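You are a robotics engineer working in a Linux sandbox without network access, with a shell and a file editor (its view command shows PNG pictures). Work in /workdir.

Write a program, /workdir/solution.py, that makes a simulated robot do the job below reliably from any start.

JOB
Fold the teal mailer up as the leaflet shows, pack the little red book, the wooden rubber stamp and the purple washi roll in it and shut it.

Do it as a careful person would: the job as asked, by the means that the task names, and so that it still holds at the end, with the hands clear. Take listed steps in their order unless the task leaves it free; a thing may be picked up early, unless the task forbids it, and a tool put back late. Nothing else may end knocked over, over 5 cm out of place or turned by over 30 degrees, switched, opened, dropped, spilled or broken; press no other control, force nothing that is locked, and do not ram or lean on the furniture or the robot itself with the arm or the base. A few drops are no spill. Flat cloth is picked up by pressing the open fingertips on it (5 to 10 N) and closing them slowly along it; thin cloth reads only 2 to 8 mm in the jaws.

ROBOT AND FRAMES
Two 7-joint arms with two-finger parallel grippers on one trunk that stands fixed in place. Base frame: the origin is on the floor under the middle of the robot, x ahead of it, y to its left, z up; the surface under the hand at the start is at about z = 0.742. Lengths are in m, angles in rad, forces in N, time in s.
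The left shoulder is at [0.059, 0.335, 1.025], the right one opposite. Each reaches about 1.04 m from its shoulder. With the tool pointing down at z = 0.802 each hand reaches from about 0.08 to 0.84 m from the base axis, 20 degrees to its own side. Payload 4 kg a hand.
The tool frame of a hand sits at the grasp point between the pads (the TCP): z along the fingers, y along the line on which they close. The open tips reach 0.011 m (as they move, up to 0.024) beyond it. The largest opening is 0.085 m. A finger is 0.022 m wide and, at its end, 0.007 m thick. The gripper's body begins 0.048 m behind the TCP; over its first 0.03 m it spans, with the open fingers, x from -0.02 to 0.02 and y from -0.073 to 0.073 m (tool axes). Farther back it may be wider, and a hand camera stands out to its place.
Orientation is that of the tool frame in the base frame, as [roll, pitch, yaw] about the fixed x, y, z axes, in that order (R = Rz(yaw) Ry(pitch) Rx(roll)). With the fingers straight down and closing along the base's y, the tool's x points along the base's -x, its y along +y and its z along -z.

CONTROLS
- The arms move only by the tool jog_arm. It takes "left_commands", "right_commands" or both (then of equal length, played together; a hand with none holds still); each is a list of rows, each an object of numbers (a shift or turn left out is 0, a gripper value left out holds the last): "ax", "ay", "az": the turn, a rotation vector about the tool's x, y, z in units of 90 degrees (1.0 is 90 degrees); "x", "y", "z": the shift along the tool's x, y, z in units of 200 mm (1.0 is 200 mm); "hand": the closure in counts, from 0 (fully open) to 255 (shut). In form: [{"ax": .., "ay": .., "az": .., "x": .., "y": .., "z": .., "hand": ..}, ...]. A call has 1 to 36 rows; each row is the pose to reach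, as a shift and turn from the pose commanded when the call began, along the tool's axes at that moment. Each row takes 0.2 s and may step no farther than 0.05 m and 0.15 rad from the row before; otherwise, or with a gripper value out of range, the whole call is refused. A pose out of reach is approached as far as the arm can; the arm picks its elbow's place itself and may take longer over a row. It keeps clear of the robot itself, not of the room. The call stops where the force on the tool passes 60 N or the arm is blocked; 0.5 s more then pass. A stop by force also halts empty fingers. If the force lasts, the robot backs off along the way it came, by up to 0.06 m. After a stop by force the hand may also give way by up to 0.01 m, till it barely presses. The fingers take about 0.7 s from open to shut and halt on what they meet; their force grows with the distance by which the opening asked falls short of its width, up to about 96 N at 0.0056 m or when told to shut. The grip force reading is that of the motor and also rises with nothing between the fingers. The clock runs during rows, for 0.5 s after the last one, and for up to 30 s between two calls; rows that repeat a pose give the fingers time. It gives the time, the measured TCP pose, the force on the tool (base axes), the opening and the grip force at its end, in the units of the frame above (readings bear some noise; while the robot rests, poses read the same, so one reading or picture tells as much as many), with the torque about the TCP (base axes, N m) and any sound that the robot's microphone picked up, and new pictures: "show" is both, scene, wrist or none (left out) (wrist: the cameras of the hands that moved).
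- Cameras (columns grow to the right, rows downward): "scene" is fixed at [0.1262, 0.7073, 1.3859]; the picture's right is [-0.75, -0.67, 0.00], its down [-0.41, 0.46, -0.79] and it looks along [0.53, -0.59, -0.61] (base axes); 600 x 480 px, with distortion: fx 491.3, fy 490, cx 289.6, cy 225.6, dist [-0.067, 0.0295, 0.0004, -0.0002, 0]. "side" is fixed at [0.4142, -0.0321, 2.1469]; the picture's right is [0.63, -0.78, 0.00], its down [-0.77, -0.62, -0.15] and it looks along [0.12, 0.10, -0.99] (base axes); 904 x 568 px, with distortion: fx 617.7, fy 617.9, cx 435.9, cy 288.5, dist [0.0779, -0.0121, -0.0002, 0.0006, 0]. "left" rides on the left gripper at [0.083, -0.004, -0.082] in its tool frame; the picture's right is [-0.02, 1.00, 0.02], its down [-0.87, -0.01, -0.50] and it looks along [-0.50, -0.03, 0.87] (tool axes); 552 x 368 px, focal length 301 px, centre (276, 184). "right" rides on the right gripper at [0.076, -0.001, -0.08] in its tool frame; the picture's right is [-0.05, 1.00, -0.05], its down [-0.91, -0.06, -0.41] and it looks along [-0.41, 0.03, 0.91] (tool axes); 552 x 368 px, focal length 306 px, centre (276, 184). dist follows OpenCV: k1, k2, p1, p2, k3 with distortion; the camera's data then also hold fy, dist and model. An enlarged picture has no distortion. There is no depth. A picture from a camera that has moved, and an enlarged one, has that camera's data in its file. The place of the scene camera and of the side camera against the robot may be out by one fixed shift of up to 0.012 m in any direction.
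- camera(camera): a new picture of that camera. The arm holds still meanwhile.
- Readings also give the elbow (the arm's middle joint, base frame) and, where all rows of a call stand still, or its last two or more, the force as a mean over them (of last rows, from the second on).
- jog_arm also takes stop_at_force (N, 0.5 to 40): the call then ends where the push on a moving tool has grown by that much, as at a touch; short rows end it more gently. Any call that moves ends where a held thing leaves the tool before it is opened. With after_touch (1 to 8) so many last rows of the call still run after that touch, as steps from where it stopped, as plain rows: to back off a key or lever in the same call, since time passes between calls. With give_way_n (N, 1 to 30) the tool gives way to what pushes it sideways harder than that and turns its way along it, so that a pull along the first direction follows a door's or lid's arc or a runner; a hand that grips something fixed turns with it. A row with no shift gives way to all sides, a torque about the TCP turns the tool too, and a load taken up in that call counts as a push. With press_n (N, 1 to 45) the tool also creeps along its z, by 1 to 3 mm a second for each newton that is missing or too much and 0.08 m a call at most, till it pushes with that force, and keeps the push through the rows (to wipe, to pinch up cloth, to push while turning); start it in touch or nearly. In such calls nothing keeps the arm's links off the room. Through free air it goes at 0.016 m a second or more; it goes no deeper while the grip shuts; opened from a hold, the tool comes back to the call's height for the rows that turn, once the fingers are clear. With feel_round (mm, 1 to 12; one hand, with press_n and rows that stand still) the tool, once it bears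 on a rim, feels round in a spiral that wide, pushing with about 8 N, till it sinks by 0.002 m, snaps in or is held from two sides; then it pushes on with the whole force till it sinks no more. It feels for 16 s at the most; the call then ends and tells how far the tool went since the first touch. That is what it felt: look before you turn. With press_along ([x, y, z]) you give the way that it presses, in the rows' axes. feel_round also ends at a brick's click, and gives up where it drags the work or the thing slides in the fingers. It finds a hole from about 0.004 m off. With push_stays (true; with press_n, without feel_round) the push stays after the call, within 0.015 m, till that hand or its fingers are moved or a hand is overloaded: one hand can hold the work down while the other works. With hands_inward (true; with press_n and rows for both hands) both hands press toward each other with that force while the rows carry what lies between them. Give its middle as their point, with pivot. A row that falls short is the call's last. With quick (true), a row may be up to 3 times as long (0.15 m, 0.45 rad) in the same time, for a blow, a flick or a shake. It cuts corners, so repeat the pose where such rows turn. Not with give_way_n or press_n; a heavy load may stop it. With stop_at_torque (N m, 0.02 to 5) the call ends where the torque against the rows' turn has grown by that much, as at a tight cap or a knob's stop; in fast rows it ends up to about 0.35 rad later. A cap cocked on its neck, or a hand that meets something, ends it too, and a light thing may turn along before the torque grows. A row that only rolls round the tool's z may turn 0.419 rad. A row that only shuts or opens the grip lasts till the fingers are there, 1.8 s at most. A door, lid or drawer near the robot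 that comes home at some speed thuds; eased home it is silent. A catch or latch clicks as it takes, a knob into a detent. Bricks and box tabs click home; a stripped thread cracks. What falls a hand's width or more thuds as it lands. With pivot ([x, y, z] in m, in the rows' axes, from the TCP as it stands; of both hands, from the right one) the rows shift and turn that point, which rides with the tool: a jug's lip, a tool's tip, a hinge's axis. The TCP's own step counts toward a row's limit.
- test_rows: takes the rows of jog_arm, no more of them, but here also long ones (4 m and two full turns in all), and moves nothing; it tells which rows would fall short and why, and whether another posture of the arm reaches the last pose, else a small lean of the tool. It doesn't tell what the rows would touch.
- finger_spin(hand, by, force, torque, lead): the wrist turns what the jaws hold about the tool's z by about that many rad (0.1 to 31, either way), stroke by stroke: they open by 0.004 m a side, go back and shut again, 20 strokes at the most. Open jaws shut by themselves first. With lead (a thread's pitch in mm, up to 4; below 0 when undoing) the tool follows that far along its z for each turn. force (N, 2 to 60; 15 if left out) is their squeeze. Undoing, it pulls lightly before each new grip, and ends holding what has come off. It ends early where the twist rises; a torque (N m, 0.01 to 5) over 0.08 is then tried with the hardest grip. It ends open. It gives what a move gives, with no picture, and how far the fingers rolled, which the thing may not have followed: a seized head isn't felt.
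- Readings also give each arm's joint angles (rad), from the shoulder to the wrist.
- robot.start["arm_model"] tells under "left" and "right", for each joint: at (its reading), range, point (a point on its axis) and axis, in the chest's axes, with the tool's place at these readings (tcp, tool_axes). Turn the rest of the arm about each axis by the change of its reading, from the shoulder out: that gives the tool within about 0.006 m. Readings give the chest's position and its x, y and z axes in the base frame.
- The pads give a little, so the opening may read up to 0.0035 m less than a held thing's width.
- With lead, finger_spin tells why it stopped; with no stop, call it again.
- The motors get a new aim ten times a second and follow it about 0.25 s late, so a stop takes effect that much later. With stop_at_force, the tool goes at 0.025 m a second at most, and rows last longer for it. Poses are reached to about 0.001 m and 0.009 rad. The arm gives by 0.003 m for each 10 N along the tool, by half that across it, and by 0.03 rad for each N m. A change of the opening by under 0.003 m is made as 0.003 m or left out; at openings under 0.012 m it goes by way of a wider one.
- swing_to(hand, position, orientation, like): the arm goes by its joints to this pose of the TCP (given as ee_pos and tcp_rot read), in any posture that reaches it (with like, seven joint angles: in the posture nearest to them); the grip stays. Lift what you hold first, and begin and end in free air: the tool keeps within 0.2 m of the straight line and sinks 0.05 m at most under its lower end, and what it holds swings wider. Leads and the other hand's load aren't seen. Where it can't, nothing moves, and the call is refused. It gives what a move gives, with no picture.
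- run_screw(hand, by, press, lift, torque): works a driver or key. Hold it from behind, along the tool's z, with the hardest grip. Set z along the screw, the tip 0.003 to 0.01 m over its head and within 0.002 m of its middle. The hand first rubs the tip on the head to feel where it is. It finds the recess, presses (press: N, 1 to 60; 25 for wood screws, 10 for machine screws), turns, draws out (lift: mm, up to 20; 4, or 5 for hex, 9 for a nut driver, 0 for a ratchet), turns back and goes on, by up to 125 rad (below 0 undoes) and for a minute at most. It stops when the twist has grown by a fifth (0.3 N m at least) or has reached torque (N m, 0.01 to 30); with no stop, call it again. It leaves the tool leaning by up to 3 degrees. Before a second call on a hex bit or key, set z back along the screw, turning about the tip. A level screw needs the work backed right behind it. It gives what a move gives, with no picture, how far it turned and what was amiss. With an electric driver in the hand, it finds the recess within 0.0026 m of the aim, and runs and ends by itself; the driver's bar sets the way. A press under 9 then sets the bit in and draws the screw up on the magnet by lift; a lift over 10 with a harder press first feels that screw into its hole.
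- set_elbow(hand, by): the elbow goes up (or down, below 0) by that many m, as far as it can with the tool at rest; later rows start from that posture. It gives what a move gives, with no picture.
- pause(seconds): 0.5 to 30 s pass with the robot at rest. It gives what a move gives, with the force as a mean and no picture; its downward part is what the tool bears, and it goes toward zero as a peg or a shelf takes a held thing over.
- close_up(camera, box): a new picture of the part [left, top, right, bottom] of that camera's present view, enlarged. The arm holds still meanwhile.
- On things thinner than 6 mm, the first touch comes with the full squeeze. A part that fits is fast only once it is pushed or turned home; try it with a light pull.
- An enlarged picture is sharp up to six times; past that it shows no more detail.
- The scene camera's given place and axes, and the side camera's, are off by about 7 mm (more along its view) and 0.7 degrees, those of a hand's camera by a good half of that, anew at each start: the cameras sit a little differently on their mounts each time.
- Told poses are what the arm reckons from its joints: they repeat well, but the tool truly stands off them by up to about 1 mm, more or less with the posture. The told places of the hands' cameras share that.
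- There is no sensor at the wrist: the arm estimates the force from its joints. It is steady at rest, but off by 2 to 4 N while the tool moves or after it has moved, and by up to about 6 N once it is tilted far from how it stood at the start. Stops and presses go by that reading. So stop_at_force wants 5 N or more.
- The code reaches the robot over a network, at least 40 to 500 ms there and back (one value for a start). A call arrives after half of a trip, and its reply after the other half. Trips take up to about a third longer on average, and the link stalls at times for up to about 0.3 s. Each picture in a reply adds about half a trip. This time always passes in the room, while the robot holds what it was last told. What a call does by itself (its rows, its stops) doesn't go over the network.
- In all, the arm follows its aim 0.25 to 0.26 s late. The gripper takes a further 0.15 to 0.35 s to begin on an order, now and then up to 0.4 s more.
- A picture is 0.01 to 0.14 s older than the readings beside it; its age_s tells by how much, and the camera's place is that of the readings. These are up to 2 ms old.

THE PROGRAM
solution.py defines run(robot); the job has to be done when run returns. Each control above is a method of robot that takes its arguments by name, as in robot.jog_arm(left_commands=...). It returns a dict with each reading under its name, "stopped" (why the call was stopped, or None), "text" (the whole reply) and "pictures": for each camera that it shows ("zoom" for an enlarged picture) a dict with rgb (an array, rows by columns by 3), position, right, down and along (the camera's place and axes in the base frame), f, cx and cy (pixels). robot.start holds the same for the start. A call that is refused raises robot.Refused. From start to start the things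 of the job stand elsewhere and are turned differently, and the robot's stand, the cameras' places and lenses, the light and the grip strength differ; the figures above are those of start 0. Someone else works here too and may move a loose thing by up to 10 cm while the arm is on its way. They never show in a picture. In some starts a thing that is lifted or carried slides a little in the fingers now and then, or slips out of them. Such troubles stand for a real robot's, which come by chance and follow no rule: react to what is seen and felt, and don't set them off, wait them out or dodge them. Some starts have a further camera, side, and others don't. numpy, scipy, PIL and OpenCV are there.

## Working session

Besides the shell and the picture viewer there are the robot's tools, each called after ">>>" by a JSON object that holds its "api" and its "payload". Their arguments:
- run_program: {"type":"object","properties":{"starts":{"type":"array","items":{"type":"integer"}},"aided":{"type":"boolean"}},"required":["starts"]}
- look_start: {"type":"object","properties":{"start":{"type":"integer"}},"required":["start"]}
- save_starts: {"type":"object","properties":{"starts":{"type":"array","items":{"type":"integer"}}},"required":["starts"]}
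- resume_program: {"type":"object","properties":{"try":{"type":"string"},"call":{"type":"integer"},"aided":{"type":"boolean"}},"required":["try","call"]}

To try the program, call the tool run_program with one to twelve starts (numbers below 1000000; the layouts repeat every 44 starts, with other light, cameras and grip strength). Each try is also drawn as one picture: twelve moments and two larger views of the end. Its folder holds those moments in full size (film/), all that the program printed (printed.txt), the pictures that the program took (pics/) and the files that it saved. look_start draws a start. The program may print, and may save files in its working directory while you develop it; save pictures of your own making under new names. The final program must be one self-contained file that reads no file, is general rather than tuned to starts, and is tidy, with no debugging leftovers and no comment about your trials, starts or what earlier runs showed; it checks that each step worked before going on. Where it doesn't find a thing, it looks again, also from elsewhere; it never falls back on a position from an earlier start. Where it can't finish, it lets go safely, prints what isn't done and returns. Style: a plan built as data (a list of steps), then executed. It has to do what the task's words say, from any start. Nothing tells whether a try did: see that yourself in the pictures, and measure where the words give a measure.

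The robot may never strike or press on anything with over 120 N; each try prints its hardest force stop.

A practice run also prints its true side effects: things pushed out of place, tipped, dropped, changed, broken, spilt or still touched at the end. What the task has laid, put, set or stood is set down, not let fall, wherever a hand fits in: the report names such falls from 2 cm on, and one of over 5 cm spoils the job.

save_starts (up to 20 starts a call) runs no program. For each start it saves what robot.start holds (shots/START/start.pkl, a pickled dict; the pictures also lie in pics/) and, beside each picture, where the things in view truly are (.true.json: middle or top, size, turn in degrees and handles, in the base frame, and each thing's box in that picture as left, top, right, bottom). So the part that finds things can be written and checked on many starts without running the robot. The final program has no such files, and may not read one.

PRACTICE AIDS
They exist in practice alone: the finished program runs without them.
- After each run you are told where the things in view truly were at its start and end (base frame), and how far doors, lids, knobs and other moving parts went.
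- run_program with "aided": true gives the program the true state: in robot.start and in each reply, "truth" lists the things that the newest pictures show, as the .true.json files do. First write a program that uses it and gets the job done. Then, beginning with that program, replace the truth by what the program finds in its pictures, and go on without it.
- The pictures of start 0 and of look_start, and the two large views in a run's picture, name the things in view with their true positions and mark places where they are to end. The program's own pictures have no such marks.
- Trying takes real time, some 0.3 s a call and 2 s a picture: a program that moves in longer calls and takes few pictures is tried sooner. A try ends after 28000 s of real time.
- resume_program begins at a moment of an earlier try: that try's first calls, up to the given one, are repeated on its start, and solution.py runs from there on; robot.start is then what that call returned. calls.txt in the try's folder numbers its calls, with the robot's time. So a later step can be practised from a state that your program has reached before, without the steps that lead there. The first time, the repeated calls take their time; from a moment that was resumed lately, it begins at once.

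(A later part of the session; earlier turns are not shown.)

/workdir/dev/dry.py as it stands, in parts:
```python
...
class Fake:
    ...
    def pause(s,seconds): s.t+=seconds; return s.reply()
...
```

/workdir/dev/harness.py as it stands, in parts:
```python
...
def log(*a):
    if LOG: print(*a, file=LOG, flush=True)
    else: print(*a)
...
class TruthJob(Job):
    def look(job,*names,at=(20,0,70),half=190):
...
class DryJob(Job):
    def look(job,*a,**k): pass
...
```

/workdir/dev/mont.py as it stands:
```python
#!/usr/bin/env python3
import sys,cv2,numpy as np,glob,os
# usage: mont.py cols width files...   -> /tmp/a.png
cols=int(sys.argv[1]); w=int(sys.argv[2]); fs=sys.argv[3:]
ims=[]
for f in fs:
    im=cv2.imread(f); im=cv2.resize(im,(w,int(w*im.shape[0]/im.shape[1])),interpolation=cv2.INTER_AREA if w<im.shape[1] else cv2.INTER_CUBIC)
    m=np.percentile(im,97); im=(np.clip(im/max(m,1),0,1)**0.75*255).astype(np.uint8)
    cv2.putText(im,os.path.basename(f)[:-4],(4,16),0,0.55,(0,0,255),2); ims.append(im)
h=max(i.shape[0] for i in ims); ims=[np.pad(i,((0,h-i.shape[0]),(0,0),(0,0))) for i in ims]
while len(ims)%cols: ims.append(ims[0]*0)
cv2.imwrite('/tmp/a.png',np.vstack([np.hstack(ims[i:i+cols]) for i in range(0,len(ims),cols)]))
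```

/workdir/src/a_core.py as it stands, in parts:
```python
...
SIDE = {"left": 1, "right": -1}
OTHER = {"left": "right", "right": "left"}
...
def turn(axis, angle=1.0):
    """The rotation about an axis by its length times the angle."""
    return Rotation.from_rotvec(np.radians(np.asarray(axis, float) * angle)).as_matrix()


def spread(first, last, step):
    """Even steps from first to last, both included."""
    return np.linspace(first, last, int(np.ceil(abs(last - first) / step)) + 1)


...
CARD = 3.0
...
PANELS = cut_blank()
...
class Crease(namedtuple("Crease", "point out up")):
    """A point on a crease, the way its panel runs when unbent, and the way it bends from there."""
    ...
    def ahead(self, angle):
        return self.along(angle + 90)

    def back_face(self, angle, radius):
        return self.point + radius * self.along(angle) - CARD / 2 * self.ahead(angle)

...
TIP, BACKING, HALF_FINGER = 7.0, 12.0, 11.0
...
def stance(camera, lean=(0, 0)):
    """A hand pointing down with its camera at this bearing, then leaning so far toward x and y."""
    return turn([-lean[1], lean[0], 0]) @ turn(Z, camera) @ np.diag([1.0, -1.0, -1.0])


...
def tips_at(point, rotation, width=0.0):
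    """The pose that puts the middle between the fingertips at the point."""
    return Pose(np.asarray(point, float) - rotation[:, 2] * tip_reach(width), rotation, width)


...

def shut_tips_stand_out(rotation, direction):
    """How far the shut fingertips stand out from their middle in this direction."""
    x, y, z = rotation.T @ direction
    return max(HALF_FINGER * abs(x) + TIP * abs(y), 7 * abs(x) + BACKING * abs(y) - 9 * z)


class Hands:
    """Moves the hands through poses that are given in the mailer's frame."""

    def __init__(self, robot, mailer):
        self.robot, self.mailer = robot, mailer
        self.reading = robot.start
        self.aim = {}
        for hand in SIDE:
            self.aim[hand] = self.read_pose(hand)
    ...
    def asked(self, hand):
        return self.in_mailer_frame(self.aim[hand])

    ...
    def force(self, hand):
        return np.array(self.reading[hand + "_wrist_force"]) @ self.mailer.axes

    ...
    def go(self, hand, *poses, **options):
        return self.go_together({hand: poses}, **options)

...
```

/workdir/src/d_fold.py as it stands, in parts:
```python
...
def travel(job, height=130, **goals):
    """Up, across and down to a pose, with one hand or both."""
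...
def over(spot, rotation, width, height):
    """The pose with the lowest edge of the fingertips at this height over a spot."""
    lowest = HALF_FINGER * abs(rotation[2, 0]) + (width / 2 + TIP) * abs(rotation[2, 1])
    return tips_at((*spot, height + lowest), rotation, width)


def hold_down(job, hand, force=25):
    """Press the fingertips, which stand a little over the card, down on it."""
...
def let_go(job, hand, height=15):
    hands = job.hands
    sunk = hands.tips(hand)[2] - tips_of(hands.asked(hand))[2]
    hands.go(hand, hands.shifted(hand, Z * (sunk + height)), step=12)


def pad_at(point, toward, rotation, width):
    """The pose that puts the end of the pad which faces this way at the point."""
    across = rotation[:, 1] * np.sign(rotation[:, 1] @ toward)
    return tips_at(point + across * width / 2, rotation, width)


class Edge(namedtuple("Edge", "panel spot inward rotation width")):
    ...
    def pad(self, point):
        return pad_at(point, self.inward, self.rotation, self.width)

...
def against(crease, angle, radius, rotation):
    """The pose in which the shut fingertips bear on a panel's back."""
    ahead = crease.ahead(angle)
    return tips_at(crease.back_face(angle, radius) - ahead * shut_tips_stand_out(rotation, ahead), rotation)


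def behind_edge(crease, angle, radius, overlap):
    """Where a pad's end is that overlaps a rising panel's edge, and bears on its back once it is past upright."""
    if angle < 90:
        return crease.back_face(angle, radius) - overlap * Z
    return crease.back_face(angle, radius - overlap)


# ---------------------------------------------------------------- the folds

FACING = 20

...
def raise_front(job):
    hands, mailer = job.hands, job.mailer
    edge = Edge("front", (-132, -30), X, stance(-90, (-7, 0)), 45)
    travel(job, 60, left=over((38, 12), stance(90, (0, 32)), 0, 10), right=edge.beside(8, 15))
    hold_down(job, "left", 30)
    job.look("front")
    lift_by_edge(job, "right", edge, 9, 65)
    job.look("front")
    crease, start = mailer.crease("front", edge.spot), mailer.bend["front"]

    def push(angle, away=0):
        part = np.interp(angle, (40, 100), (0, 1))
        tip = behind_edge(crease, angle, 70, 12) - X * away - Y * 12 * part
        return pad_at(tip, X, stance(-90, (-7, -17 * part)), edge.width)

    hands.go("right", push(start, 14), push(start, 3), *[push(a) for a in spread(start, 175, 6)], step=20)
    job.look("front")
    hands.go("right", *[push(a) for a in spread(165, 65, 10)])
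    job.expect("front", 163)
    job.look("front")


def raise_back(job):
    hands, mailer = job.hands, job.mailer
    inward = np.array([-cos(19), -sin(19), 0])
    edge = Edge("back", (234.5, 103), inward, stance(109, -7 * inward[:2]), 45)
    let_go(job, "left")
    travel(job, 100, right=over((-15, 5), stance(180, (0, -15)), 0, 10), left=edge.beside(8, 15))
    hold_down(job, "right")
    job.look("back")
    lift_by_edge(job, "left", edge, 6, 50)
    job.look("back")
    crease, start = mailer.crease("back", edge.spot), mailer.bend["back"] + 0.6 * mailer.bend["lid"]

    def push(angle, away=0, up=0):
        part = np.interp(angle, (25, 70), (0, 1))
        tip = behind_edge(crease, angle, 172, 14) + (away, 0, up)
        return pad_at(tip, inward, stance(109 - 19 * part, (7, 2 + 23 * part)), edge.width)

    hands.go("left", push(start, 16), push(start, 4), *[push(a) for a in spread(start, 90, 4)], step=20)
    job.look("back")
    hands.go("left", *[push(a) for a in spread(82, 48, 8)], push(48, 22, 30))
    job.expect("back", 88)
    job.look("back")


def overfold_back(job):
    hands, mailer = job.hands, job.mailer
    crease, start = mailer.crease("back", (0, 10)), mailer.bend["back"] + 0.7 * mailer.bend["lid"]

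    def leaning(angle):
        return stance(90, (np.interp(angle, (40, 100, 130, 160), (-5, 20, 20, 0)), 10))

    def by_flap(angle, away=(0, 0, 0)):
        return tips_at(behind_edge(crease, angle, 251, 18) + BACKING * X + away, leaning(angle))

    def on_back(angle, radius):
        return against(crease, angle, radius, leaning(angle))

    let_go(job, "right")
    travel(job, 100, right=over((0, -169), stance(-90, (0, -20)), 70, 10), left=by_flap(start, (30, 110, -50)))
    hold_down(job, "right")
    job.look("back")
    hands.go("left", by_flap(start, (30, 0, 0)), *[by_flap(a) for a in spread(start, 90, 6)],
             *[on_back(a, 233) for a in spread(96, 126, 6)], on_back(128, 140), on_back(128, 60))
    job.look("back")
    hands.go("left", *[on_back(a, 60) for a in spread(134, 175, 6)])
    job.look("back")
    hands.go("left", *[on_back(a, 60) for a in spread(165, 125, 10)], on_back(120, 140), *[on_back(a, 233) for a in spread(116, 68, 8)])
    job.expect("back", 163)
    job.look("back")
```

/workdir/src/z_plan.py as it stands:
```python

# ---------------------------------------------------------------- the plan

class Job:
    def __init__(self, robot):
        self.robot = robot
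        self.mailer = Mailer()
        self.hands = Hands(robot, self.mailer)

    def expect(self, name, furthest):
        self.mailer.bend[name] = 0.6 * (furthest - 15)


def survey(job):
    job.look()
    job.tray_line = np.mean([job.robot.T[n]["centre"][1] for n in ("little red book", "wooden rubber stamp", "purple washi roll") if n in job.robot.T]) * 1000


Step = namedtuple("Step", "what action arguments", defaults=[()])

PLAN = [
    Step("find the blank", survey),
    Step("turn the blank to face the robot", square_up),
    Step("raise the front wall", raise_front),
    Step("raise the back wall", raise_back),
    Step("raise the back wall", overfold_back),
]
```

View /tmp/a.png

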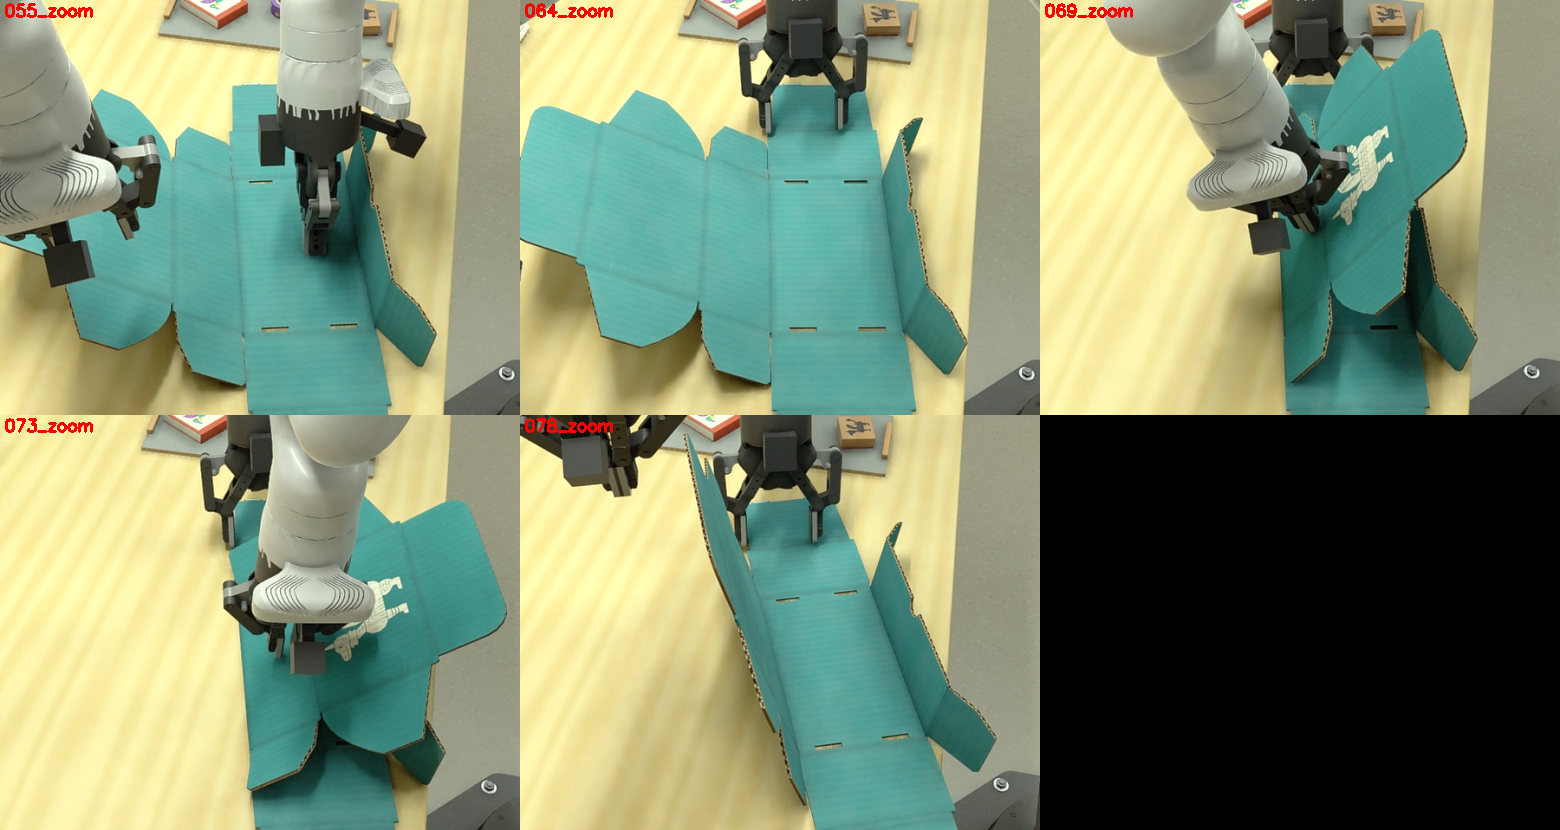

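```bash
cd /workdir && dev/l 0 | grep -A3 "^68 " | head -3; dev/l 16 | grep raise_front; cp src/d_fold.py /tmp/keep.py; python3 - <<'E'
s=open('src/d_fold.py').read()
s=s.replace('''    hands.go("left", *[on_back(a, 60) for a in spread(134, 175, 6)])
    job.look("back")
''','''    for a in (138, 144, 150, 156, 162, 168):
        hands.go("left", on_back(a, 60))
        job.look("back", at=(40, 90, 20), half=70)
''')
open('src/d_fold.py','w').write(s)
E
dev/b2 22:16 4; cp /tmp/keep.py src/d_fold.py
```

```text
68 114s overfold_back L(14.6 9.8 40.3) e(14.2 0.1 29.5) F(9 6 56) w0.0 rF(-5 -1 23)
71   LOOK moved(-2.0 -0.1 0.9) front=88 back=145 lfe=-39? lbe=-9 rfe=-39 rbe=-9
72 119s overfold_back L(161.1 10.8 211.5) e(0.3 0.7 -0.1) F(-1 0 -0) w0.0 rF(-4 1 22)
19 43s raise_front lF(-1 2 28) R(19.9 -38.2 26.0) e(-0.9 4.1 15.1) F(-8 -0 19) w45.6
23 48s raise_front lF(-1 2 29) R(-67.7 -34.7 54.7) e(-0.1 0.4 -0.3) F(0 0 1) w44.8
resume 022_start16 call 49
```

>>> {"api": "resume_program", "payload": {"try": "022_start16", "call": 49, "aided": true}}

```text
start 16: the program ran to its end; ended at 139 s after 40 calls; force stops 0; side effects: mailer right roll is still touched; mailer right inner is still touched; picture: runs/023_start16/film.png
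truly, at the start (base frame, m): teal mailer middle [0.496, 0.224, 0.745], turned -95.0 degrees; little red book middle [0.649, -0.167, 0.757], turned -172.0 degrees; teal mailer inside top [0.5, 0.224, 0.746], turned -95.0 degrees; wooden rubber stamp middle [0.567, -0.193, 0.758], turned 50.0 degrees; purple washi roll middle [0.487, -0.179, 0.758], turned -75.0 degrees; order board middle [0.565, -0.174, 0.75], turned -80.0 degrees; teal mailer front wall middle [0.402, 0.233, 0.745], turned to 0.0 degrees (shut 90.0, open 0.0); teal mailer back wall middle [0.592, 0.216, 0.745], turned to -0.0 degrees (shut 90.0, open 0.0); teal mailer left outer wall middle [0.509, 0.359, 0.745], turned to -0.0 degrees (shut 90.0, open 0.0); teal mailer left front ear middle [0.414, 0.354, 0.745], turned to -0.0 degrees (shut 90.0, open 0.0); teal mailer right outer wall middle [0.484, 0.09, 0.745], turned to -0.0 degrees (shut 90.0, open 0.0); teal mailer left back ear middle [0.601, 0.337, 0.745], turned to 0.0 degrees (shut 90.0, open 0.0); teal mailer right front ear middle [0.392, 0.112, 0.745], turned to -0.0 degrees (shut 90.0, open 0.0); teal mailer right back ear middle [0.579, 0.095, 0.745], turned to 0.0 degrees (shut 90.0, open 0.0); teal mailer left wall top middle [0.512, 0.399, 0.745], turned to 0.0 degrees (shut 90.0, open 0.0); folded red t-shirt middle [0.673, -0.367, 0.773]
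truly, at the end (base frame, m): teal mailer middle [0.477, 0.219, 0.745], turned -68.0 degrees; little red book middle [0.649, -0.167, 0.757], turned -172.0 degrees; teal mailer inside top [0.48, 0.22, 0.747], turned -68.0 degrees; wooden rubber stamp middle [0.567, -0.193, 0.758], turned 50.0 degrees; purple washi roll middle [0.487, -0.179, 0.758], turned -75.0 degrees; teal mailer right wall top middle [0.543, 0.057, 0.745], turned to -0.3 degrees (shut 90.0, open 0.0); teal mailer right outer wall middle [0.528, 0.094, 0.745], turned to -0.0 degrees (shut 90.0, open 0.0); teal mailer right inner wall middle [0.558, 0.021, 0.745], turned to 0.4 degrees (shut 90.0, open 0.0); teal mailer right back ear middle [0.584, 0.133, 0.78], turned to -15.6 degrees (shut 90.0, open 0.0); teal mailer right front ear middle [0.445, 0.082, 0.777], turned to -40.8 degrees (shut 90.0, open 0.0); teal mailer tuck flap middle [0.531, 0.241, 0.966], turned to 0.8 degrees (shut 90.0, open 0.0); teal mailer right lid wing middle [0.575, 0.136, 0.875], turned to 0.0 degrees (shut 90.0, open 0.0); teal mailer lid middle [0.532, 0.241, 0.875], turned to 1.1 degrees (shut 90.0, open 0.0); teal mailer left lid wing middle [0.489, 0.347, 0.875], turned to 0.2 degrees (shut 90.0, open 0.0); teal mailer back wall middle [0.532, 0.241, 0.782], turned to 89.2 degrees (shut 90.0, open 0.0); teal mailer front wall middle [0.417, 0.195, 0.781], turned to 81.7 degrees (shut 90.0, open 0.0)
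truly, parts that move: teal mailer front wall turns from 90 (shut) to 0 (open) degrees: 0 at the start, 0 to 161.3 on the way, 81.7 at the end; teal mailer back wall turns from 90 (shut) to 0 (open) degrees: -0 at the start, -0 to 151.1 on the way, 89.2 at the end; teal mailer left outer wall turns from 90 (shut) to 0 (open) degrees: -0 at the start, -0 to -0 on the way, 0 at the end; teal mailer left front ear turns from 90 (shut) to 0 (open) degrees: -0 at the start, -77.7 to -0 on the way, -40.8 at the end; teal mailer right outer wall turns from 90 (shut) to 0 (open) degrees: -0 at the start, -0 to -0 on the way, -0 at the end; teal mailer left back ear turns from 90 (shut) to 0 (open) degrees: 0 at the start, -35.1 to 0.1 on the way, -35.1 at the end; teal mailer right front ear turns from 90 (shut) to 0 (open) degrees: -0 at the start, -77.7 to -0 on the way, -40.8 at the end; teal mailer right back ear turns from 90 (shut) to 0 (open) degrees: 0 at the start, -35.1 to 0 on the way, -15.6 at the end
```

```bash
cd /workdir && dev/l | tail -17; dev/mont.py 3 520 $(ls runs/023*/pics/*zoom.png | tail -7 | head -6)
```

```text
57   LOOK moved(-0.5 -0.8 0.1) front=90 back=36? lfe=-41? rfe=-41
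58 114s overfold_back L(27.4 11.3 53.5) e(0.1 1.3 0.6) F(2 -1 3) w0.0 rF(-7 -2 23)
61   LOOK moved(-0.0 -0.0 -0.0) front=90 back=126 lfe=-41? rfe=-41
62 116s overfold_back L(19.1 9.8 47.0) e(0.4 -0.2 0.7) F(4 -2 1) w0.0 rF(-7 -2 23)
65   LOOK moved(-0.9 0.3 0.4) front=90 back=135 lfe=-41? rfe=-41
66 119s overfold_back L(16.1 10.2 45.1) e(1.8 0.3 3.4) F(4 -1 4) w0.0 rF(-6 -2 22)
69   LOOK moved(-1.3 0.7 0.6) front=90 back=138 lfe=-41? lbe=-4 rfe=-41 rbe=-4
70 122s overfold_back L(14.6 9.6 42.4) e(4.2 -0.4 5.8) F(7 -2 8) w0.0 rF(-6 -2 23)
73   LOOK moved(-0.4 0.2 -0.1) front=90 back=142 lfe=-41? lbe=-10 rfe=-41 rbe=-10
74 125s overfold_back L(12.5 9.6 39.7) e(5.5 -0.2 8.5) F(7 0 13) w0.0 rF(-6 -2 23)
77   LOOK moved(-0.2 0.1 0.0) front=90 back=145 lfe=-41? lbe=-18 rfe=-41 rbe=-18
78 128s overfold_back L(10.3 9.7 36.8) e(6.2 -0.2 11.5) F(6 0 20) w0.0 rF(-5 -2 22)
81   LOOK moved(0.0 0.0 0.0) front=86 back=148 lfe=-41? lbe=-26 rfe=-41 rbe=-26
82 131s overfold_back L(8.8 9.4 34.1) e(7.0 -0.5 15.4) F(5 2 26) w0.0 rF(-5 -2 22)
85   LOOK moved(0.0 0.0 0.0) front=82 back=151 lid=-3 lfe=-41? lbe=-35 rfe=-41 rbe=-35
86 137s overfold_back L(160.0 10.1 211.7) e(-0.9 0.0 0.0) F(0 -0 -0) w0.0 rF(-5 -2 22)
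89   LOOK moved(0.8 -0.1 -0.1) front=82 back=89 lfe=-41? lbe=-35? rfe=-41 rbe=-16
```

View /tmp/a.png

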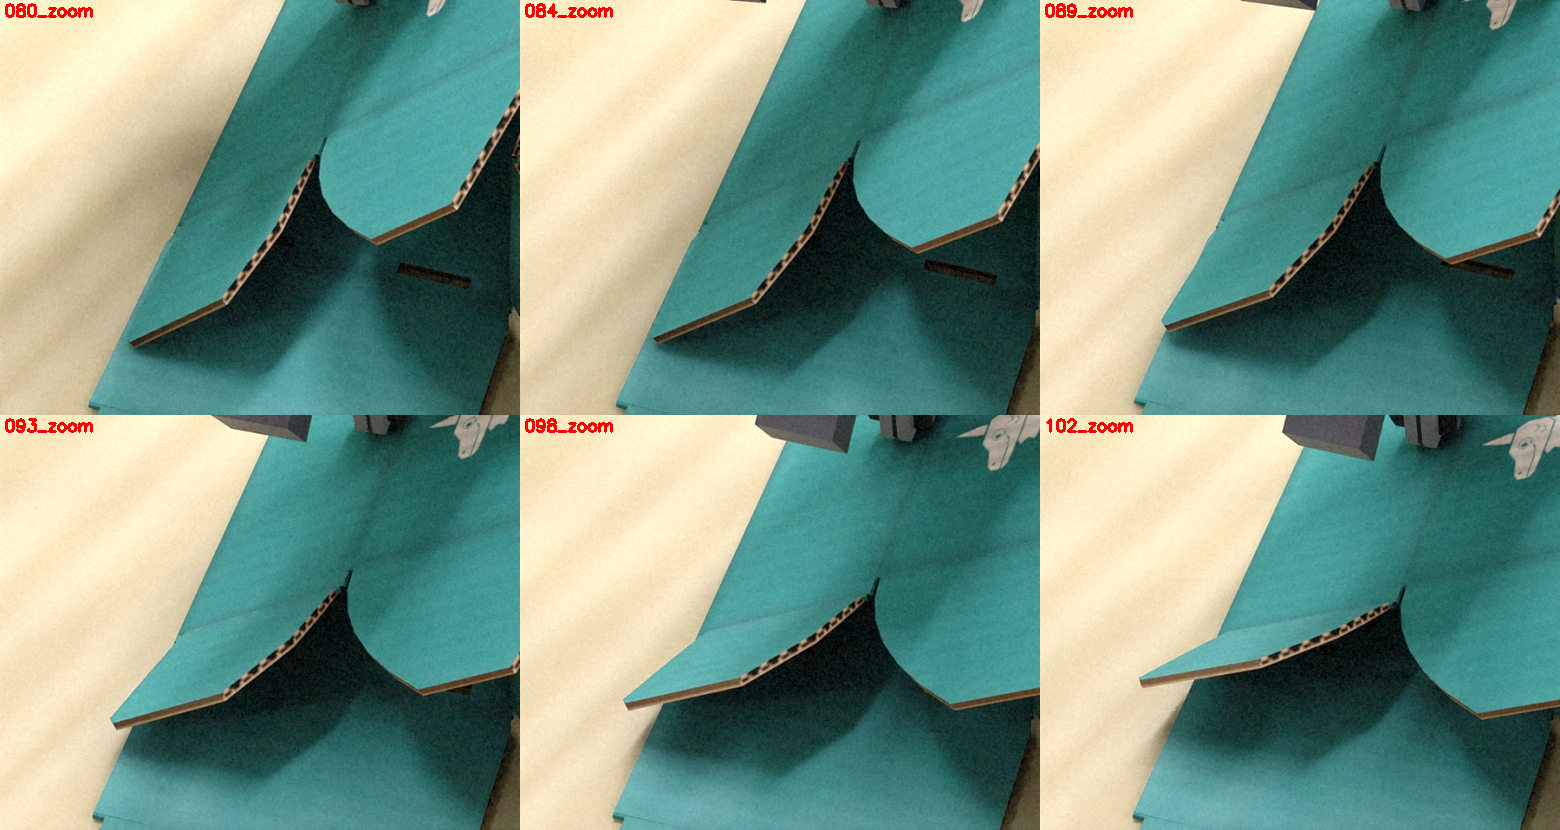

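```bash
cd /workdir && cat > src/zz_exp.py <<'E'
def exp(job):
    hands, mailer = job.hands, job.mailer
    crease = mailer.crease("front", (0, -42))
    rot = stance(-90, (-7, -17))
    def see(tag):
        job.robot.camera(camera="right"); log("NOTE", tag, job.robot.T["front wall"]["now"])
    def push(a): return pad_at(behind_edge(crease, a, 70, 12), X, rot, 45)
    def pull(a): return pad_at(crease.back_face(a, 55) + 3 * crease.ahead(a), -X, rot, 45)
    see("start")
    for a in (80, 70, 58):
        hands.go("right", pull(a), step=5); see(f"pulled {a}")
        hands.go("right", pull(98), step=5); see("free")
    job.robot.pause(seconds=8); see("waited")
    for a, t in ((110, 0), (130, 0), (145, 0), (145, 0), (145, 10), (145, 30)):
        hands.go("right", *[push(b) for b in spread(80, a, 8)])
        if t: job.robot.pause(seconds=t)
        see(f"pushed {a} {t}")
        hands.go("right", *[push(b) for b in spread(a, 66, 12)]); see("free")
    hands.go("right", pull(80), step=5); see("pulled 80")
    hands.go("right", pull(98), step=5); see("free")
PLAN[3] = Step("exp", exp)
E
dev/b2 22:16 3 3; rm src/zz_exp.py
```

```text
resume 022_start16 call 26
```

>>> {"api": "resume_program", "payload": {"try": "022_start16", "call": 26, "aided": true}}

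```text
start 16: the program ran to its end; ended at 162 s after 45 calls; force stops 0; side effects: mailer is still touched; picture: runs/024_start16/film.png
truly, at the start (base frame, m): teal mailer middle [0.496, 0.224, 0.745], turned -95.0 degrees; little red book middle [0.649, -0.167, 0.757], turned -172.0 degrees; teal mailer inside top [0.5, 0.224, 0.746], turned -95.0 degrees; wooden rubber stamp middle [0.567, -0.193, 0.758], turned 50.0 degrees; purple washi roll middle [0.487, -0.179, 0.758], turned -75.0 degrees; order board middle [0.565, -0.174, 0.75], turned -80.0 degrees; teal mailer front wall middle [0.402, 0.233, 0.745], turned to 0.0 degrees (shut 90.0, open 0.0); teal mailer back wall middle [0.592, 0.216, 0.745], turned to -0.0 degrees (shut 90.0, open 0.0); teal mailer left outer wall middle [0.509, 0.359, 0.745], turned to -0.0 degrees (shut 90.0, open 0.0); teal mailer left front ear middle [0.414, 0.354, 0.745], turned to -0.0 degrees (shut 90.0, open 0.0); teal mailer right outer wall middle [0.484, 0.09, 0.745], turned to -0.0 degrees (shut 90.0, open 0.0); teal mailer left back ear middle [0.601, 0.337, 0.745], turned to 0.0 degrees (shut 90.0, open 0.0); teal mailer right front ear middle [0.392, 0.112, 0.745], turned to -0.0 degrees (shut 90.0, open 0.0); teal mailer right back ear middle [0.579, 0.095, 0.745], turned to 0.0 degrees (shut 90.0, open 0.0); teal mailer left wall top middle [0.512, 0.399, 0.745], turned to 0.0 degrees (shut 90.0, open 0.0); folded red t-shirt middle [0.673, -0.367, 0.773]
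truly, at the end (base frame, m): teal mailer middle [0.48, 0.217, 0.745], turned -69.0 degrees; little red book middle [0.649, -0.167, 0.757], turned -172.0 degrees; teal mailer inside top [0.484, 0.218, 0.746], turned -69.0 degrees; wooden rubber stamp middle [0.567, -0.193, 0.758], turned 50.0 degrees; purple washi roll middle [0.487, -0.179, 0.758], turned -75.0 degrees; teal mailer front wall middle [0.42, 0.194, 0.781], turned to 81.4 degrees (shut 90.0, open 0.0); teal mailer back wall middle [0.57, 0.251, 0.745], turned to 0.0 degrees (shut 90.0, open 0.0); teal mailer right front ear middle [0.446, 0.08, 0.777], turned to -37.7 degrees (shut 90.0, open 0.0); teal mailer left back ear middle [0.525, 0.364, 0.745], turned to 0.1 degrees (shut 90.0, open 0.0); teal mailer left outer wall middle [0.432, 0.343, 0.745], turned to 0.6 degrees (shut 90.0, open 0.0); teal mailer right outer wall middle [0.528, 0.09, 0.745], turned to 0.6 degrees (shut 90.0, open 0.0); teal mailer left front ear middle [0.364, 0.297, 0.777], turned to -37.9 degrees (shut 90.0, open 0.0); teal mailer left wall top middle [0.418, 0.38, 0.746], turned to 0.0 degrees (shut 90.0, open 0.0); teal mailer lid middle [0.657, 0.284, 0.745], turned to -0.0 degrees (shut 90.0, open 0.0); teal mailer right back ear middle [0.611, 0.137, 0.745], turned to 0.0 degrees (shut 90.0, open 0.0); teal mailer right wall top middle [0.542, 0.053, 0.746], turned to 0.0 degrees (shut 90.0, open 0.0)
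truly, parts that move: teal mailer front wall turns from 90 (shut) to 0 (open) degrees: 0 at the start, 0 to 161.3 on the way, 81.4 at the end; teal mailer back wall turns from 90 (shut) to 0 (open) degrees: -0 at the start, -0 to 3.3 on the way, 0 at the end; teal mailer left outer wall turns from 90 (shut) to 0 (open) degrees: -0 at the start, -0 to 0.6 on the way, 0.6 at the end; teal mailer left front ear turns from 90 (shut) to 0 (open) degrees: -0 at the start, -77.7 to -0 on the way, -37.9 at the end; teal mailer right outer wall turns from 90 (shut) to 0 (open) degrees: -0 at the start, -0 to 0.7 on the way, 0.6 at the end; teal mailer left back ear turns from 90 (shut) to 0 (open) degrees: 0 at the start, 0 to 0.1 on the way, 0.1 at the end; teal mailer right front ear turns from 90 (shut) to 0 (open) degrees: -0 at the start, -77.7 to -0 on the way, -37.7 at the end; teal mailer right back ear turns from 90 (shut) to 0 (open) degrees: 0 at the start, 0 to 0 on the way, 0 at the end
```

```bash
cd /workdir && dev/l | grep -E "NOTE|exp|!|Err" | sed -E 's/lF\([^)]*\) //; s/ exp//; s/ w4.*//' | paste -sd' ' | sed -E 's/ ([0-9]+ [0-9]+s)/\n\1/g'
```

```text
== 3 NOTE start 90.2
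28 52s R(-88.1 -41.0 53.5) e(1.1 0.6 0.3) F(5 2 -2) NOTE pulled 80 81.6
30 55s R(-72.1 -42.1 52.9) e(0.0 -0.5 -0.1) F(-1 -0 -1) NOTE free 81.7
32 57s R(-93.5 -41.5 53.4) e(5.0 0.1 2.4) F(7 1 -0) NOTE pulled 70 74.0
34 60s R(-71.8 -41.4 52.8) e(0.4 0.2 -0.2) F(-1 1 -1) NOTE free 81.6
36 63s R(-99.6 -41.9 53.6) e(9.0 -0.3 7.2) F(11 1 5) NOTE pulled 58 66.6
38 66s R(-72.1 -41.8 52.8) e(0.1 -0.2 -0.2) F(-1 1 -1) NOTE free 81.2
40 76s lF(-3 1 29) NOTE waited 81.2
42 79s R(-18.0 -42.5 59.1) e(0.2 -0.1 -0.1) F(-3 -0 -1) NOTE pushed 110 0 112.1
44 82s R(-66.3 -42.0 55.8) e(0.2 0.4 0.3) F(2 -1 0) NOTE free 90.2
46 85s R(-0.9 -42.1 49.8) e(-0.3 0.3 0.3) F(-4 -0 -0) NOTE pushed 130 0 132.3
48 88s R(-66.6 -41.7 56.3) e(-0.1 0.7 0.8) F(2 -1 -0) NOTE free 90.2
50 91s R(9.2 -42.0 39.9) e(-0.8 0.4 1.2) F(-4 0 2) NOTE pushed 145 0 146.3
52 94s R(-66.7 -42.0 56.0) e(-0.2 0.5 0.5) F(2 0 0) NOTE free 90.2
54 98s R(9.3 -42.2 39.9) e(-0.6 0.2 1.2) F(-2 0 1) NOTE pushed 145 0 146.3
56 101s R(-66.7 -42.0 56.2) e(-0.2 0.5 0.7) F(0 0 -1) NOTE free 90.2
58 104s R(9.0 -42.3 39.3) e(-1.0 0.2 0.5) F(-4 -0 2)
59 115s lF(-2 1 28) NOTE pushed 145 10 146.6
61 118s R(-67.1 -41.8 55.9) e(-0.7 0.6 0.4) F(1 -1 1) NOTE free 90.2
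63 122s R(8.8 -42.1 39.5) e(-1.1 0.3 0.7) F(-4 0 2)
64 153s lF(-2 1 28) NOTE pushed 145 30 146.2
66 156s R(-66.7 -42.2 55.8) e(-0.2 0.2 0.3) F(2 -1 0) NOTE free 90.2
68 158s R(-89.2 -41.1 53.7) e(0.1 0.5 0.5) F(1 -1 -0) NOTE pulled 80 81.4
70 161s R(-71.8 -41.6 52.9) e(0.4 -0.0 -0.1) F(-1 0 0) NOTE free 81.4
```

```bash
cd /workdir && ls runs/022_start1/film; dev/mont.py 3 520 $(ls runs/022_start1/film/* | sed -n 9,11p) runs/022_start1/pics/06[56]_*.png runs/022_start1/pics/057*.png; sed -n 49,54p runs/022_start1/calls.txt | cut -c1-200
```

```text
00_0s.png
01_6s.png
02_12s.png
03_28s.png
04_35s.png
05_48s.png
06_53s.png
07_61s.png
08_67s.png
09_90s.png
10_97s.png
11_97s.png
49 71.3 s jog_arm
50 79.8 s jog_arm
51 81.2 s jog_arm
52 82.6 s jog_arm
53 83.6 s jog_arm
54 83.7 s close_up
```

View /tmp/a.png

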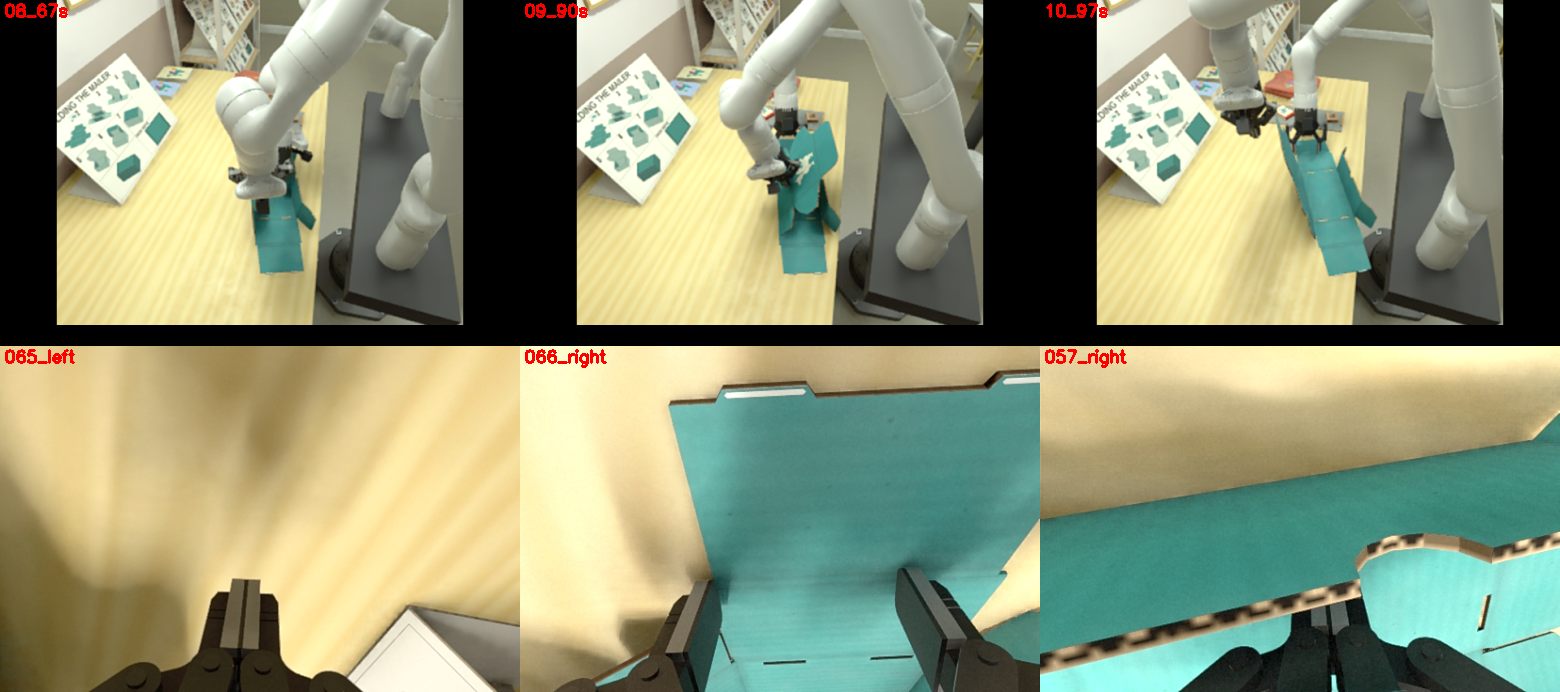

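```bash
cd /workdir
python3 - <<'E'
s=open('src/a_core.py').read()
a=s.index('def shut_tips_stand_out'); b=s.index('class Hands')
s=s[:a]+'''def finger_stands_out(rotation, back, direction):
    """How far a fingertip, whose back faces the given way, stands out in a direction from the end of its pad."""
    x, _, z = rotation.T @ direction
    y = back @ direction
    return max(HALF_FINGER * abs(x) + TIP * max(y, 0), 7 * abs(x) + BACKING * y - 9 * z)


'''+s[b:]
open('src/a_core.py','w').write(s)
s=open('src/d_fold.py').read()
s=s.replace('''    return tips_at(crease.back_face(angle, radius) - ahead * shut_tips_stand_out(rotation, ahead), rotation)''',
'''    stand_out = max(finger_stands_out(rotation, s * rotation[:, 1], ahead) for s in (1, -1))
    return tips_at(crease.back_face(angle, radius) - ahead * stand_out, rotation)''')
s=s.replace('''

# ---------------------------------------------------------------- the folds''','''

def crease_down(job, hand, pose_at, angle, last):
    """Press a wall over, slowly as the card yields, and keep it there till its crease has set."""
    hands = job.hands
    for _ in range(16):
        if np.linalg.norm(hands.force(hand)) < 32:
            angle = min(angle + 5, last)
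        hands.go(hand, pose_at(angle), step=1.5, rest=2)
        if angle == last:
            break
    hands.go(hand, pose_at(angle), rest=25)


def on_floor(hand):
    """Where a hand stands to hold the mailer down by its floor."""
    return over((-12, 15 * SIDE[hand]), stance(180), 60, 10)


# ---------------------------------------------------------------- the folds''')
s=s.replace('''spread(start, 175, 6)], step=20)
    job.look("front")''','''spread(start, 150, 6)], step=20)
    crease_down(job, "right", push, 150, 175)
    job.look("front")''')
s=s.replace('stance(180, (0, -15)), 0, 10)','stance(180, (-10, -15)), 0, 10)')
s=s.replace('spread(start, 90, 4)], step=20)','spread(start, 98, 4)], step=20, rest=12)').replace('spread(82, 48, 8)], push(48, 22, 30))','spread(90, 56, 8)], push(56, 25, 30))')
s=s.replace('''    job.look("back")
    hands.go("left", *[on_back(a, 60) for a in spread(134, 175, 6)])
''','''    crease_down(job, "left", lambda angle: on_back(angle, 60), 135, 180)
''')
s+='''

def fold_ear(job, hand, wall):
    """Sweep an ear round with one finger and pinch it flat to its wall, so that it springs back to square."""
    hands, mailer, s = job.hands, job.mailer, SIDE[hand]
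    name, outward = f"{hand} {wall} ear", PANELS[wall].out
    crease = Crease(59 * outward + 95 * s * Y + 22 * Z, s * Y, -outward)

    def sweep(angle, away=(0, 0, 0)):
        skew = s * outward[0] * np.interp(angle, (20, 75), (0, 20))
        rotation = turn(Z, skew) @ stance(-90 * s, (0, 64 * s))
        back, ahead = -turn(Z, skew) @ outward, crease.ahead(angle)
        tip = crease.back_face(angle, 40) - ahead * finger_stands_out(rotation, back, ahead)
        width = (tip - crease.point) @ back + CARD / 2 if angle > 110 else 47
        return pad_at(tip + away, outward, rotation, width)

    ready = sweep(0, 48 * outward + 45 * s * Y)
    if hands.asked(hand).rotation[2, 2] < -0.6:
        travel(job, 100, **{hand: ready})
    else:
        hands.go(hand, ready)
    job.look(name)
    hands.go(hand, sweep(0, 48 * outward - 13 * s * Y), *[sweep(a) for a in spread(0, 110, 8)], step=12)
    hands.go(hand, *[sweep(a) for a in spread(115, 166, 4)], rest=20)
    job.look(name)
    hands.go(hand, *[sweep(a) for a in spread(160, 80, 5)], sweep(80, 40 * s * Y), sweep(0, 45 * s * Y))
    job.expect(name, 163)
    job.look(name)


def fold_ears(job, hand):
    holder, s = OTHER[hand], SIDE[hand]
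    for h in SIDE:
        let_go(job, h)
    travel(job, 100, **{hand: over((0, 230 * s), stance(180, (0, 20 * s)), 47, 100)})
    travel(job, 100, **{holder: on_floor(holder)})
    hold_down(job, holder)
    fold_ear(job, hand, "back")
    fold_ear(job, hand, "front")
'''
open('src/d_fold.py','w').write(s)
s=open('src/z_plan.py').read()
s=s.replace('''overfold_back),
''','''overfold_back),
    Step("fold the left ears in", fold_ears, ["left"]),
    Step("fold the right ears in", fold_ears, ["right"]),
''')
open('src/z_plan.py','w').write(s)
E
dev/b2; python3 dev/dry.py 476 219 20 3 6; dev/d4 3 6
```

```text
3 raise the back wall
  t= 51.1 l n= 3 floor:0(pad-1@0)
  t= 62.4 r n= 4 floor:-2(pad-1@2)
  t= 63.7 r n= 2 floor:1(pad-1@0)
  t= 65.6 l n= 5 lid:3(pad-1@3) left wing:3(pad-1@3)
  t= 66.9 l n= 2 lid:3(pad-1@0) left wing:-1(pad1@0)
  t= 68.0 l n= 1 lid:3(pad-1@0) left wing:-2(pad1@0)
  t= 74.1 l n=26 lid:3(pad1@0) left wing:-1(pad1@0)
  t= 82.2 l n=36 lid:-2(pad-1@1) left wing:-5(pad1@4)
4 raise the back wall
  t= 86.0 r n= 3 floor:1(pad-1@0)
  t= 97.3 r n= 4 right top:-1(pad-1@1) right inner:-1(pad-1@1) right outer:1(pad-1@1)
  t= 98.6 r n= 2 right outer:3(pad-1@0) right top:0(pad-1@0) right inner:0(pad-1@0)
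  t=104.3 l n=24 flap:-4(backing-1@4)
  t=125.2 l n= 6 floor:0(pad-1@3) front:2(link-1@3)
  t=131.3 l n=26 floor:0(pad-1@0) front:2(link-1@0)
5 fold the left ears in
  t=138.2 r n= 3 right outer:3(pad-1@0) right top:0(pad-1@0) right inner:0(pad-1@0)
  t=146.3 l n=36 flap:-2(link1@15) left wing:-4(pad1@18)
  t=154.4 r n=36 right wing:-2(link-1@3) lid:-3(link1@22) flap:-15(camera@16)
  t=157.6 r n= 4 floor:-2(pad1@1)
  t=158.9 r n= 2 floor:0(pad1@0)
  t=168.7 l n=24 LIMIT (0.0, 'lj7') short 0 j6=0.14 left back ear:-7(knuckle-1@22) left front ear:4(link1@23)
  t=176.4 l n=34 HANDS (24, 'link1/link1') LIMIT (0.17, 'lj7') short 0 j6=0.00 back:-1(pad-1@0) left front ear:1(link1@0) left back ear:-7(knuckle-1@0) left wing:2(camera@13)
  t=181.7 l n=22 HANDS (25, 'link1/link1') LIMIT (0.16, 'lj7') short 0 j6=0.00 back:-1(pad-1@0) left back ear:-6(inner-1@0) left front ear:1(link1@9)
  t=183.8 l n= 6 LIMIT (0.12, 'lj7') short 0
  t=189.5 l n=24 LIMIT (0.14, 'lj7') short 0 left front ear:-7(knuckle1@22)
  t=197.2 l n=34 HANDS (14, 'pad-1/knuckle1') LIMIT (0.19, 'lj7') short 0 front:-1(pad1@0) left front ear:-7(knuckle1@0) left back ear:-7(knuckle-1@5)
  t=202.5 l n=22 HANDS (14, 'pad-1/link1') LIMIT (0.11, 'lj7') short 0 front:-1(pad1@0) left front ear:-6(inner1@0) left back ear:-7(link-1@0)
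6 fold the right ears in
  t=203.8 l n= 2 LIMIT (0.15, 'lj7') short 0
  t=205.3 r n= 3 floor:0(pad1@0)
  t=208.2 r n=10 LIMIT (0.11, 'rj7') short 0
  t=212.9 l n=19 LIMIT (0.14, 'lj7') short 0
  t=214.6 l n= 4 floor:-3(pad-1@2)
  t=215.9 l n= 2 floor:0(pad-1@0)
  t=220.0 r n=16 LIMIT (0.14, 'rj7') short 58
  t=225.7 r n=24 LIMIT (0.17, 'rj4') short 48 right back ear:-7(knuckle1@22) right front ear:4(link-1@23)
  t=233.4 r n=34 HANDS (24, 'link-1/link-1') back:-1(pad1@0) right front ear:1(link-1@0) right back ear:-7(knuckle1@0) right wing:4(camera@12)
  t=238.7 r n=22 HANDS (25, 'link-1/link-1') back:-1(pad1@0) right back ear:-6(inner1@0) right front ear:1(link-1@9)
  t=246.5 r n=24 right front ear:-7(knuckle-1@22)
  t=254.2 r n=34 HANDS (14, 'pad1/knuckle-1') front:-1(pad-1@0) right front ear:-7(knuckle-1@0) right back ear:-6(knuckle1@5)
  t=259.5 r n=22 HANDS (14, 'pad1/link-1') front:-1(pad-1@0) right front ear:-6(inner-1@0) right back ear:-7(link1@0)
time 259.4999999999999
-- 410 210 20
  t=168.7 l n=24 LIMIT (0.07, 'lj7') short 0 j6=0.06
  t=176.4 l n=34 HANDS (24, 'link1/link1') LIMIT (0.16, 'lj4') short 0 j6=0.00
  t=181.7 l n=22 HANDS (25, 'link1/link1') LIMIT (0.16, 'lj4') short 0 j6=0.01
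  t=183.8 l n= 6 LIMIT (0.14, 'lj7') short 0
  t=189.5 l n=24 LIMIT (0.07, 'lj4') short 0
  t=197.2 l n=34 HANDS (14, 'pad-1/knuckle1') LIMIT (0.18, 'lj7') short 0
  t=202.5 l n=22 HANDS (14, 'pad-1/link1') LIMIT (0.13, 'lj7') short 0
  t=203.8 l n= 2 LIMIT (0.16, 'lj7') short 0
  t=208.2 r n=10 LIMIT (0.13, 'rj7') short 0
  t=212.9 l n=19 LIMIT (0.05, 'lj4') short 0
  t=220.0 r n=16 LIMIT (0.16, 'rj7') short 0
  t=225.7 r n=24 LIMIT (0.1, 'rj7') short 0
  t=233.4 r n=34 HANDS (24, 'link-1/link-1') LIMIT (0.09, 'rj7') short 0
  t=238.7 r n=22 HANDS (25, 'link-1/link-1') LIMIT (0.14, 'rj7') short 0
  t=240.8 r n= 6 LIMIT (0.05, 'rj7') short 0
  t=246.5 r n=24 LIMIT (0.07, 'rj7') short 0
  t=254.2 r n=34 HANDS (14, 'pad1/knuckle-1')
  t=259.5 r n=22 HANDS (14, 'pad1/link-1')
-- 410 320 17
  t=146.3 l n=36 LIMIT (0.05, 'lj7') short 0
  t=154.4 r n=36 LIMIT (0.17, 'rj4') short 22
  t=163.0 l n=16 LIMIT (0.1, 'lj7') short 0
  t=168.7 l n=24 LIMIT (0.14, 'lj7') short 0
  t=176.4 l n=34 HANDS (24, 'link1/link1') LIMIT (0.14, 'lj7') short 0
  t=181.7 l n=22 HANDS (25, 'link1/link1') LIMIT (0.15, 'lj7') short 0
  t=183.8 l n= 6 LIMIT (0.13, 'lj7') short 0
  t=189.5 l n=24 LIMIT (0.15, 'lj7') short 0
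  t=197.2 l n=34 HANDS (14, 'pad-1/knuckle1')
  t=202.5 l n=22 HANDS (14, 'pad-1/link1') LIMIT (0.15, 'lj7') short 0
  t=203.8 l n= 2 LIMIT (0.17, 'lj7') short 0
  t=208.2 r n=10 LIMIT (0.17, 'rj4') short 22
  t=212.9 l n=19 LIMIT (0.12, 'lj7') short 0
  t=225.7 r n=24 LIMIT (0.07, 'rj7') short 0
  t=233.4 r n=34 HANDS (24, 'link-1/link-1') LIMIT (0.15, 'rj7') short 0
  t=238.7 r n=22 HANDS (25, 'link-1/link-1') LIMIT (0.17, 'rj7') short 0
  t=240.8 r n= 6 LIMIT (0.0, 'rj7') short 0
  t=246.5 r n=24 LIMIT (0.0, 'rj7') short 0
  t=254.2 r n=34 HANDS (14, 'pad1/knuckle-1')
  t=259.5 r n=22 HANDS (14, 'pad1/link-1') LIMIT (0.15, 'rj7') short 0
-- 505 215 18
  t=168.7 l n=24 LIMIT (0.0, 'lj7') short 0
  t=176.4 l n=34 HANDS (24, 'link1/link1') LIMIT (0.07, 'lj7') short 0 j6=0.14
  t=181.7 l n=22 HANDS (25, 'link1/link1') LIMIT (0.15, 'lj7') short 0 j6=0.14
  t=183.8 l n= 6 LIMIT (0.11, 'lj7') short 0
  t=189.5 l n=24 LIMIT (0.14, 'lj7') short 0
  t=197.2 l n=34 HANDS (14, 'pad-1/knuckle1')
  t=202.5 l n=22 HANDS (14, 'pad-1/link1') LIMIT (0.11, 'lj7') short 0
  t=203.8 l n= 2 LIMIT (0.15, 'lj7') short 0
  t=208.2 r n=10 LIMIT (0.11, 'rj7') short 0
  t=212.9 l n=19 LIMIT (0.14, 'lj7') short 0
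  t=220.0 r n=16 LIMIT (0.14, 'rj7') short 126
  t=225.7 r n=24 LIMIT (0.17, 'rj4') short 116
  t=233.4 r n=34 HANDS (24, 'link-1/link-1')
  t=238.7 r n=22 HANDS (25, 'link-1/link-1')
  t=254.2 r n=34 HANDS (14, 'pad1/knuckle-1')
  t=259.5 r n=22 HANDS (14, 'pad1/link-1')
-- 470 310 20
  t=146.3 l n=36 LIMIT (0.09, 'lj7') short 0
  t=154.4 r n=36 LIMIT (0.0, 'rj6') short 206
  t=155.9 r n= 3 LIMIT (0.05, 'rj6') short 190
  t=157.6 r n= 4 LIMIT (0.17, 'rj4') short 93
  t=158.9 r n= 2 LIMIT (0.17, 'rj4') short 87
  t=163.0 l n=16 LIMIT (0.12, 'lj7') short 0
  t=168.7 l n=24 LIMIT (0.12, 'lj7') short 0
  t=176.4 l n=34 HANDS (24, 'link1/link1') LIMIT (0.12, 'lj7') short 0
  t=181.7 l n=22 HANDS (25, 'link1/link1') LIMIT (0.13, 'lj7') short 0
  t=183.8 l n= 6 LIMIT (0.12, 'lj7') short 0
  t=189.5 l n=24 LIMIT (0.15, 'lj7') short 0
  t=197.2 l n=34 HANDS (14, 'pad-1/knuckle1')
  t=202.5 l n=22 HANDS (14, 'pad-1/link1') LIMIT (0.15, 'lj7') short 0
  t=203.8 l n= 2 LIMIT (0.17, 'lj7') short 0
  t=205.3 r n= 3 LIMIT (0.17, 'rj4') short 100
  t=208.2 r n=10 LIMIT (0.0, 'rj6') short 204
  t=212.9 l n=19 LIMIT (0.13, 'lj7') short 0
  t=220.0 r n=16 LIMIT (0.12, 'rj7') short 148
  t=225.7 r n=24 LIMIT (0.17, 'rj4') short 145
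  t=233.4 r n=34 HANDS (24, 'link-1/link-1')
  t=238.7 r n=22 HANDS (25, 'link-1/link-1')
  t=254.2 r n=34 HANDS (14, 'pad1/knuckle-1')
  t=259.5 r n=22 HANDS (14, 'pad1/link-1')
```

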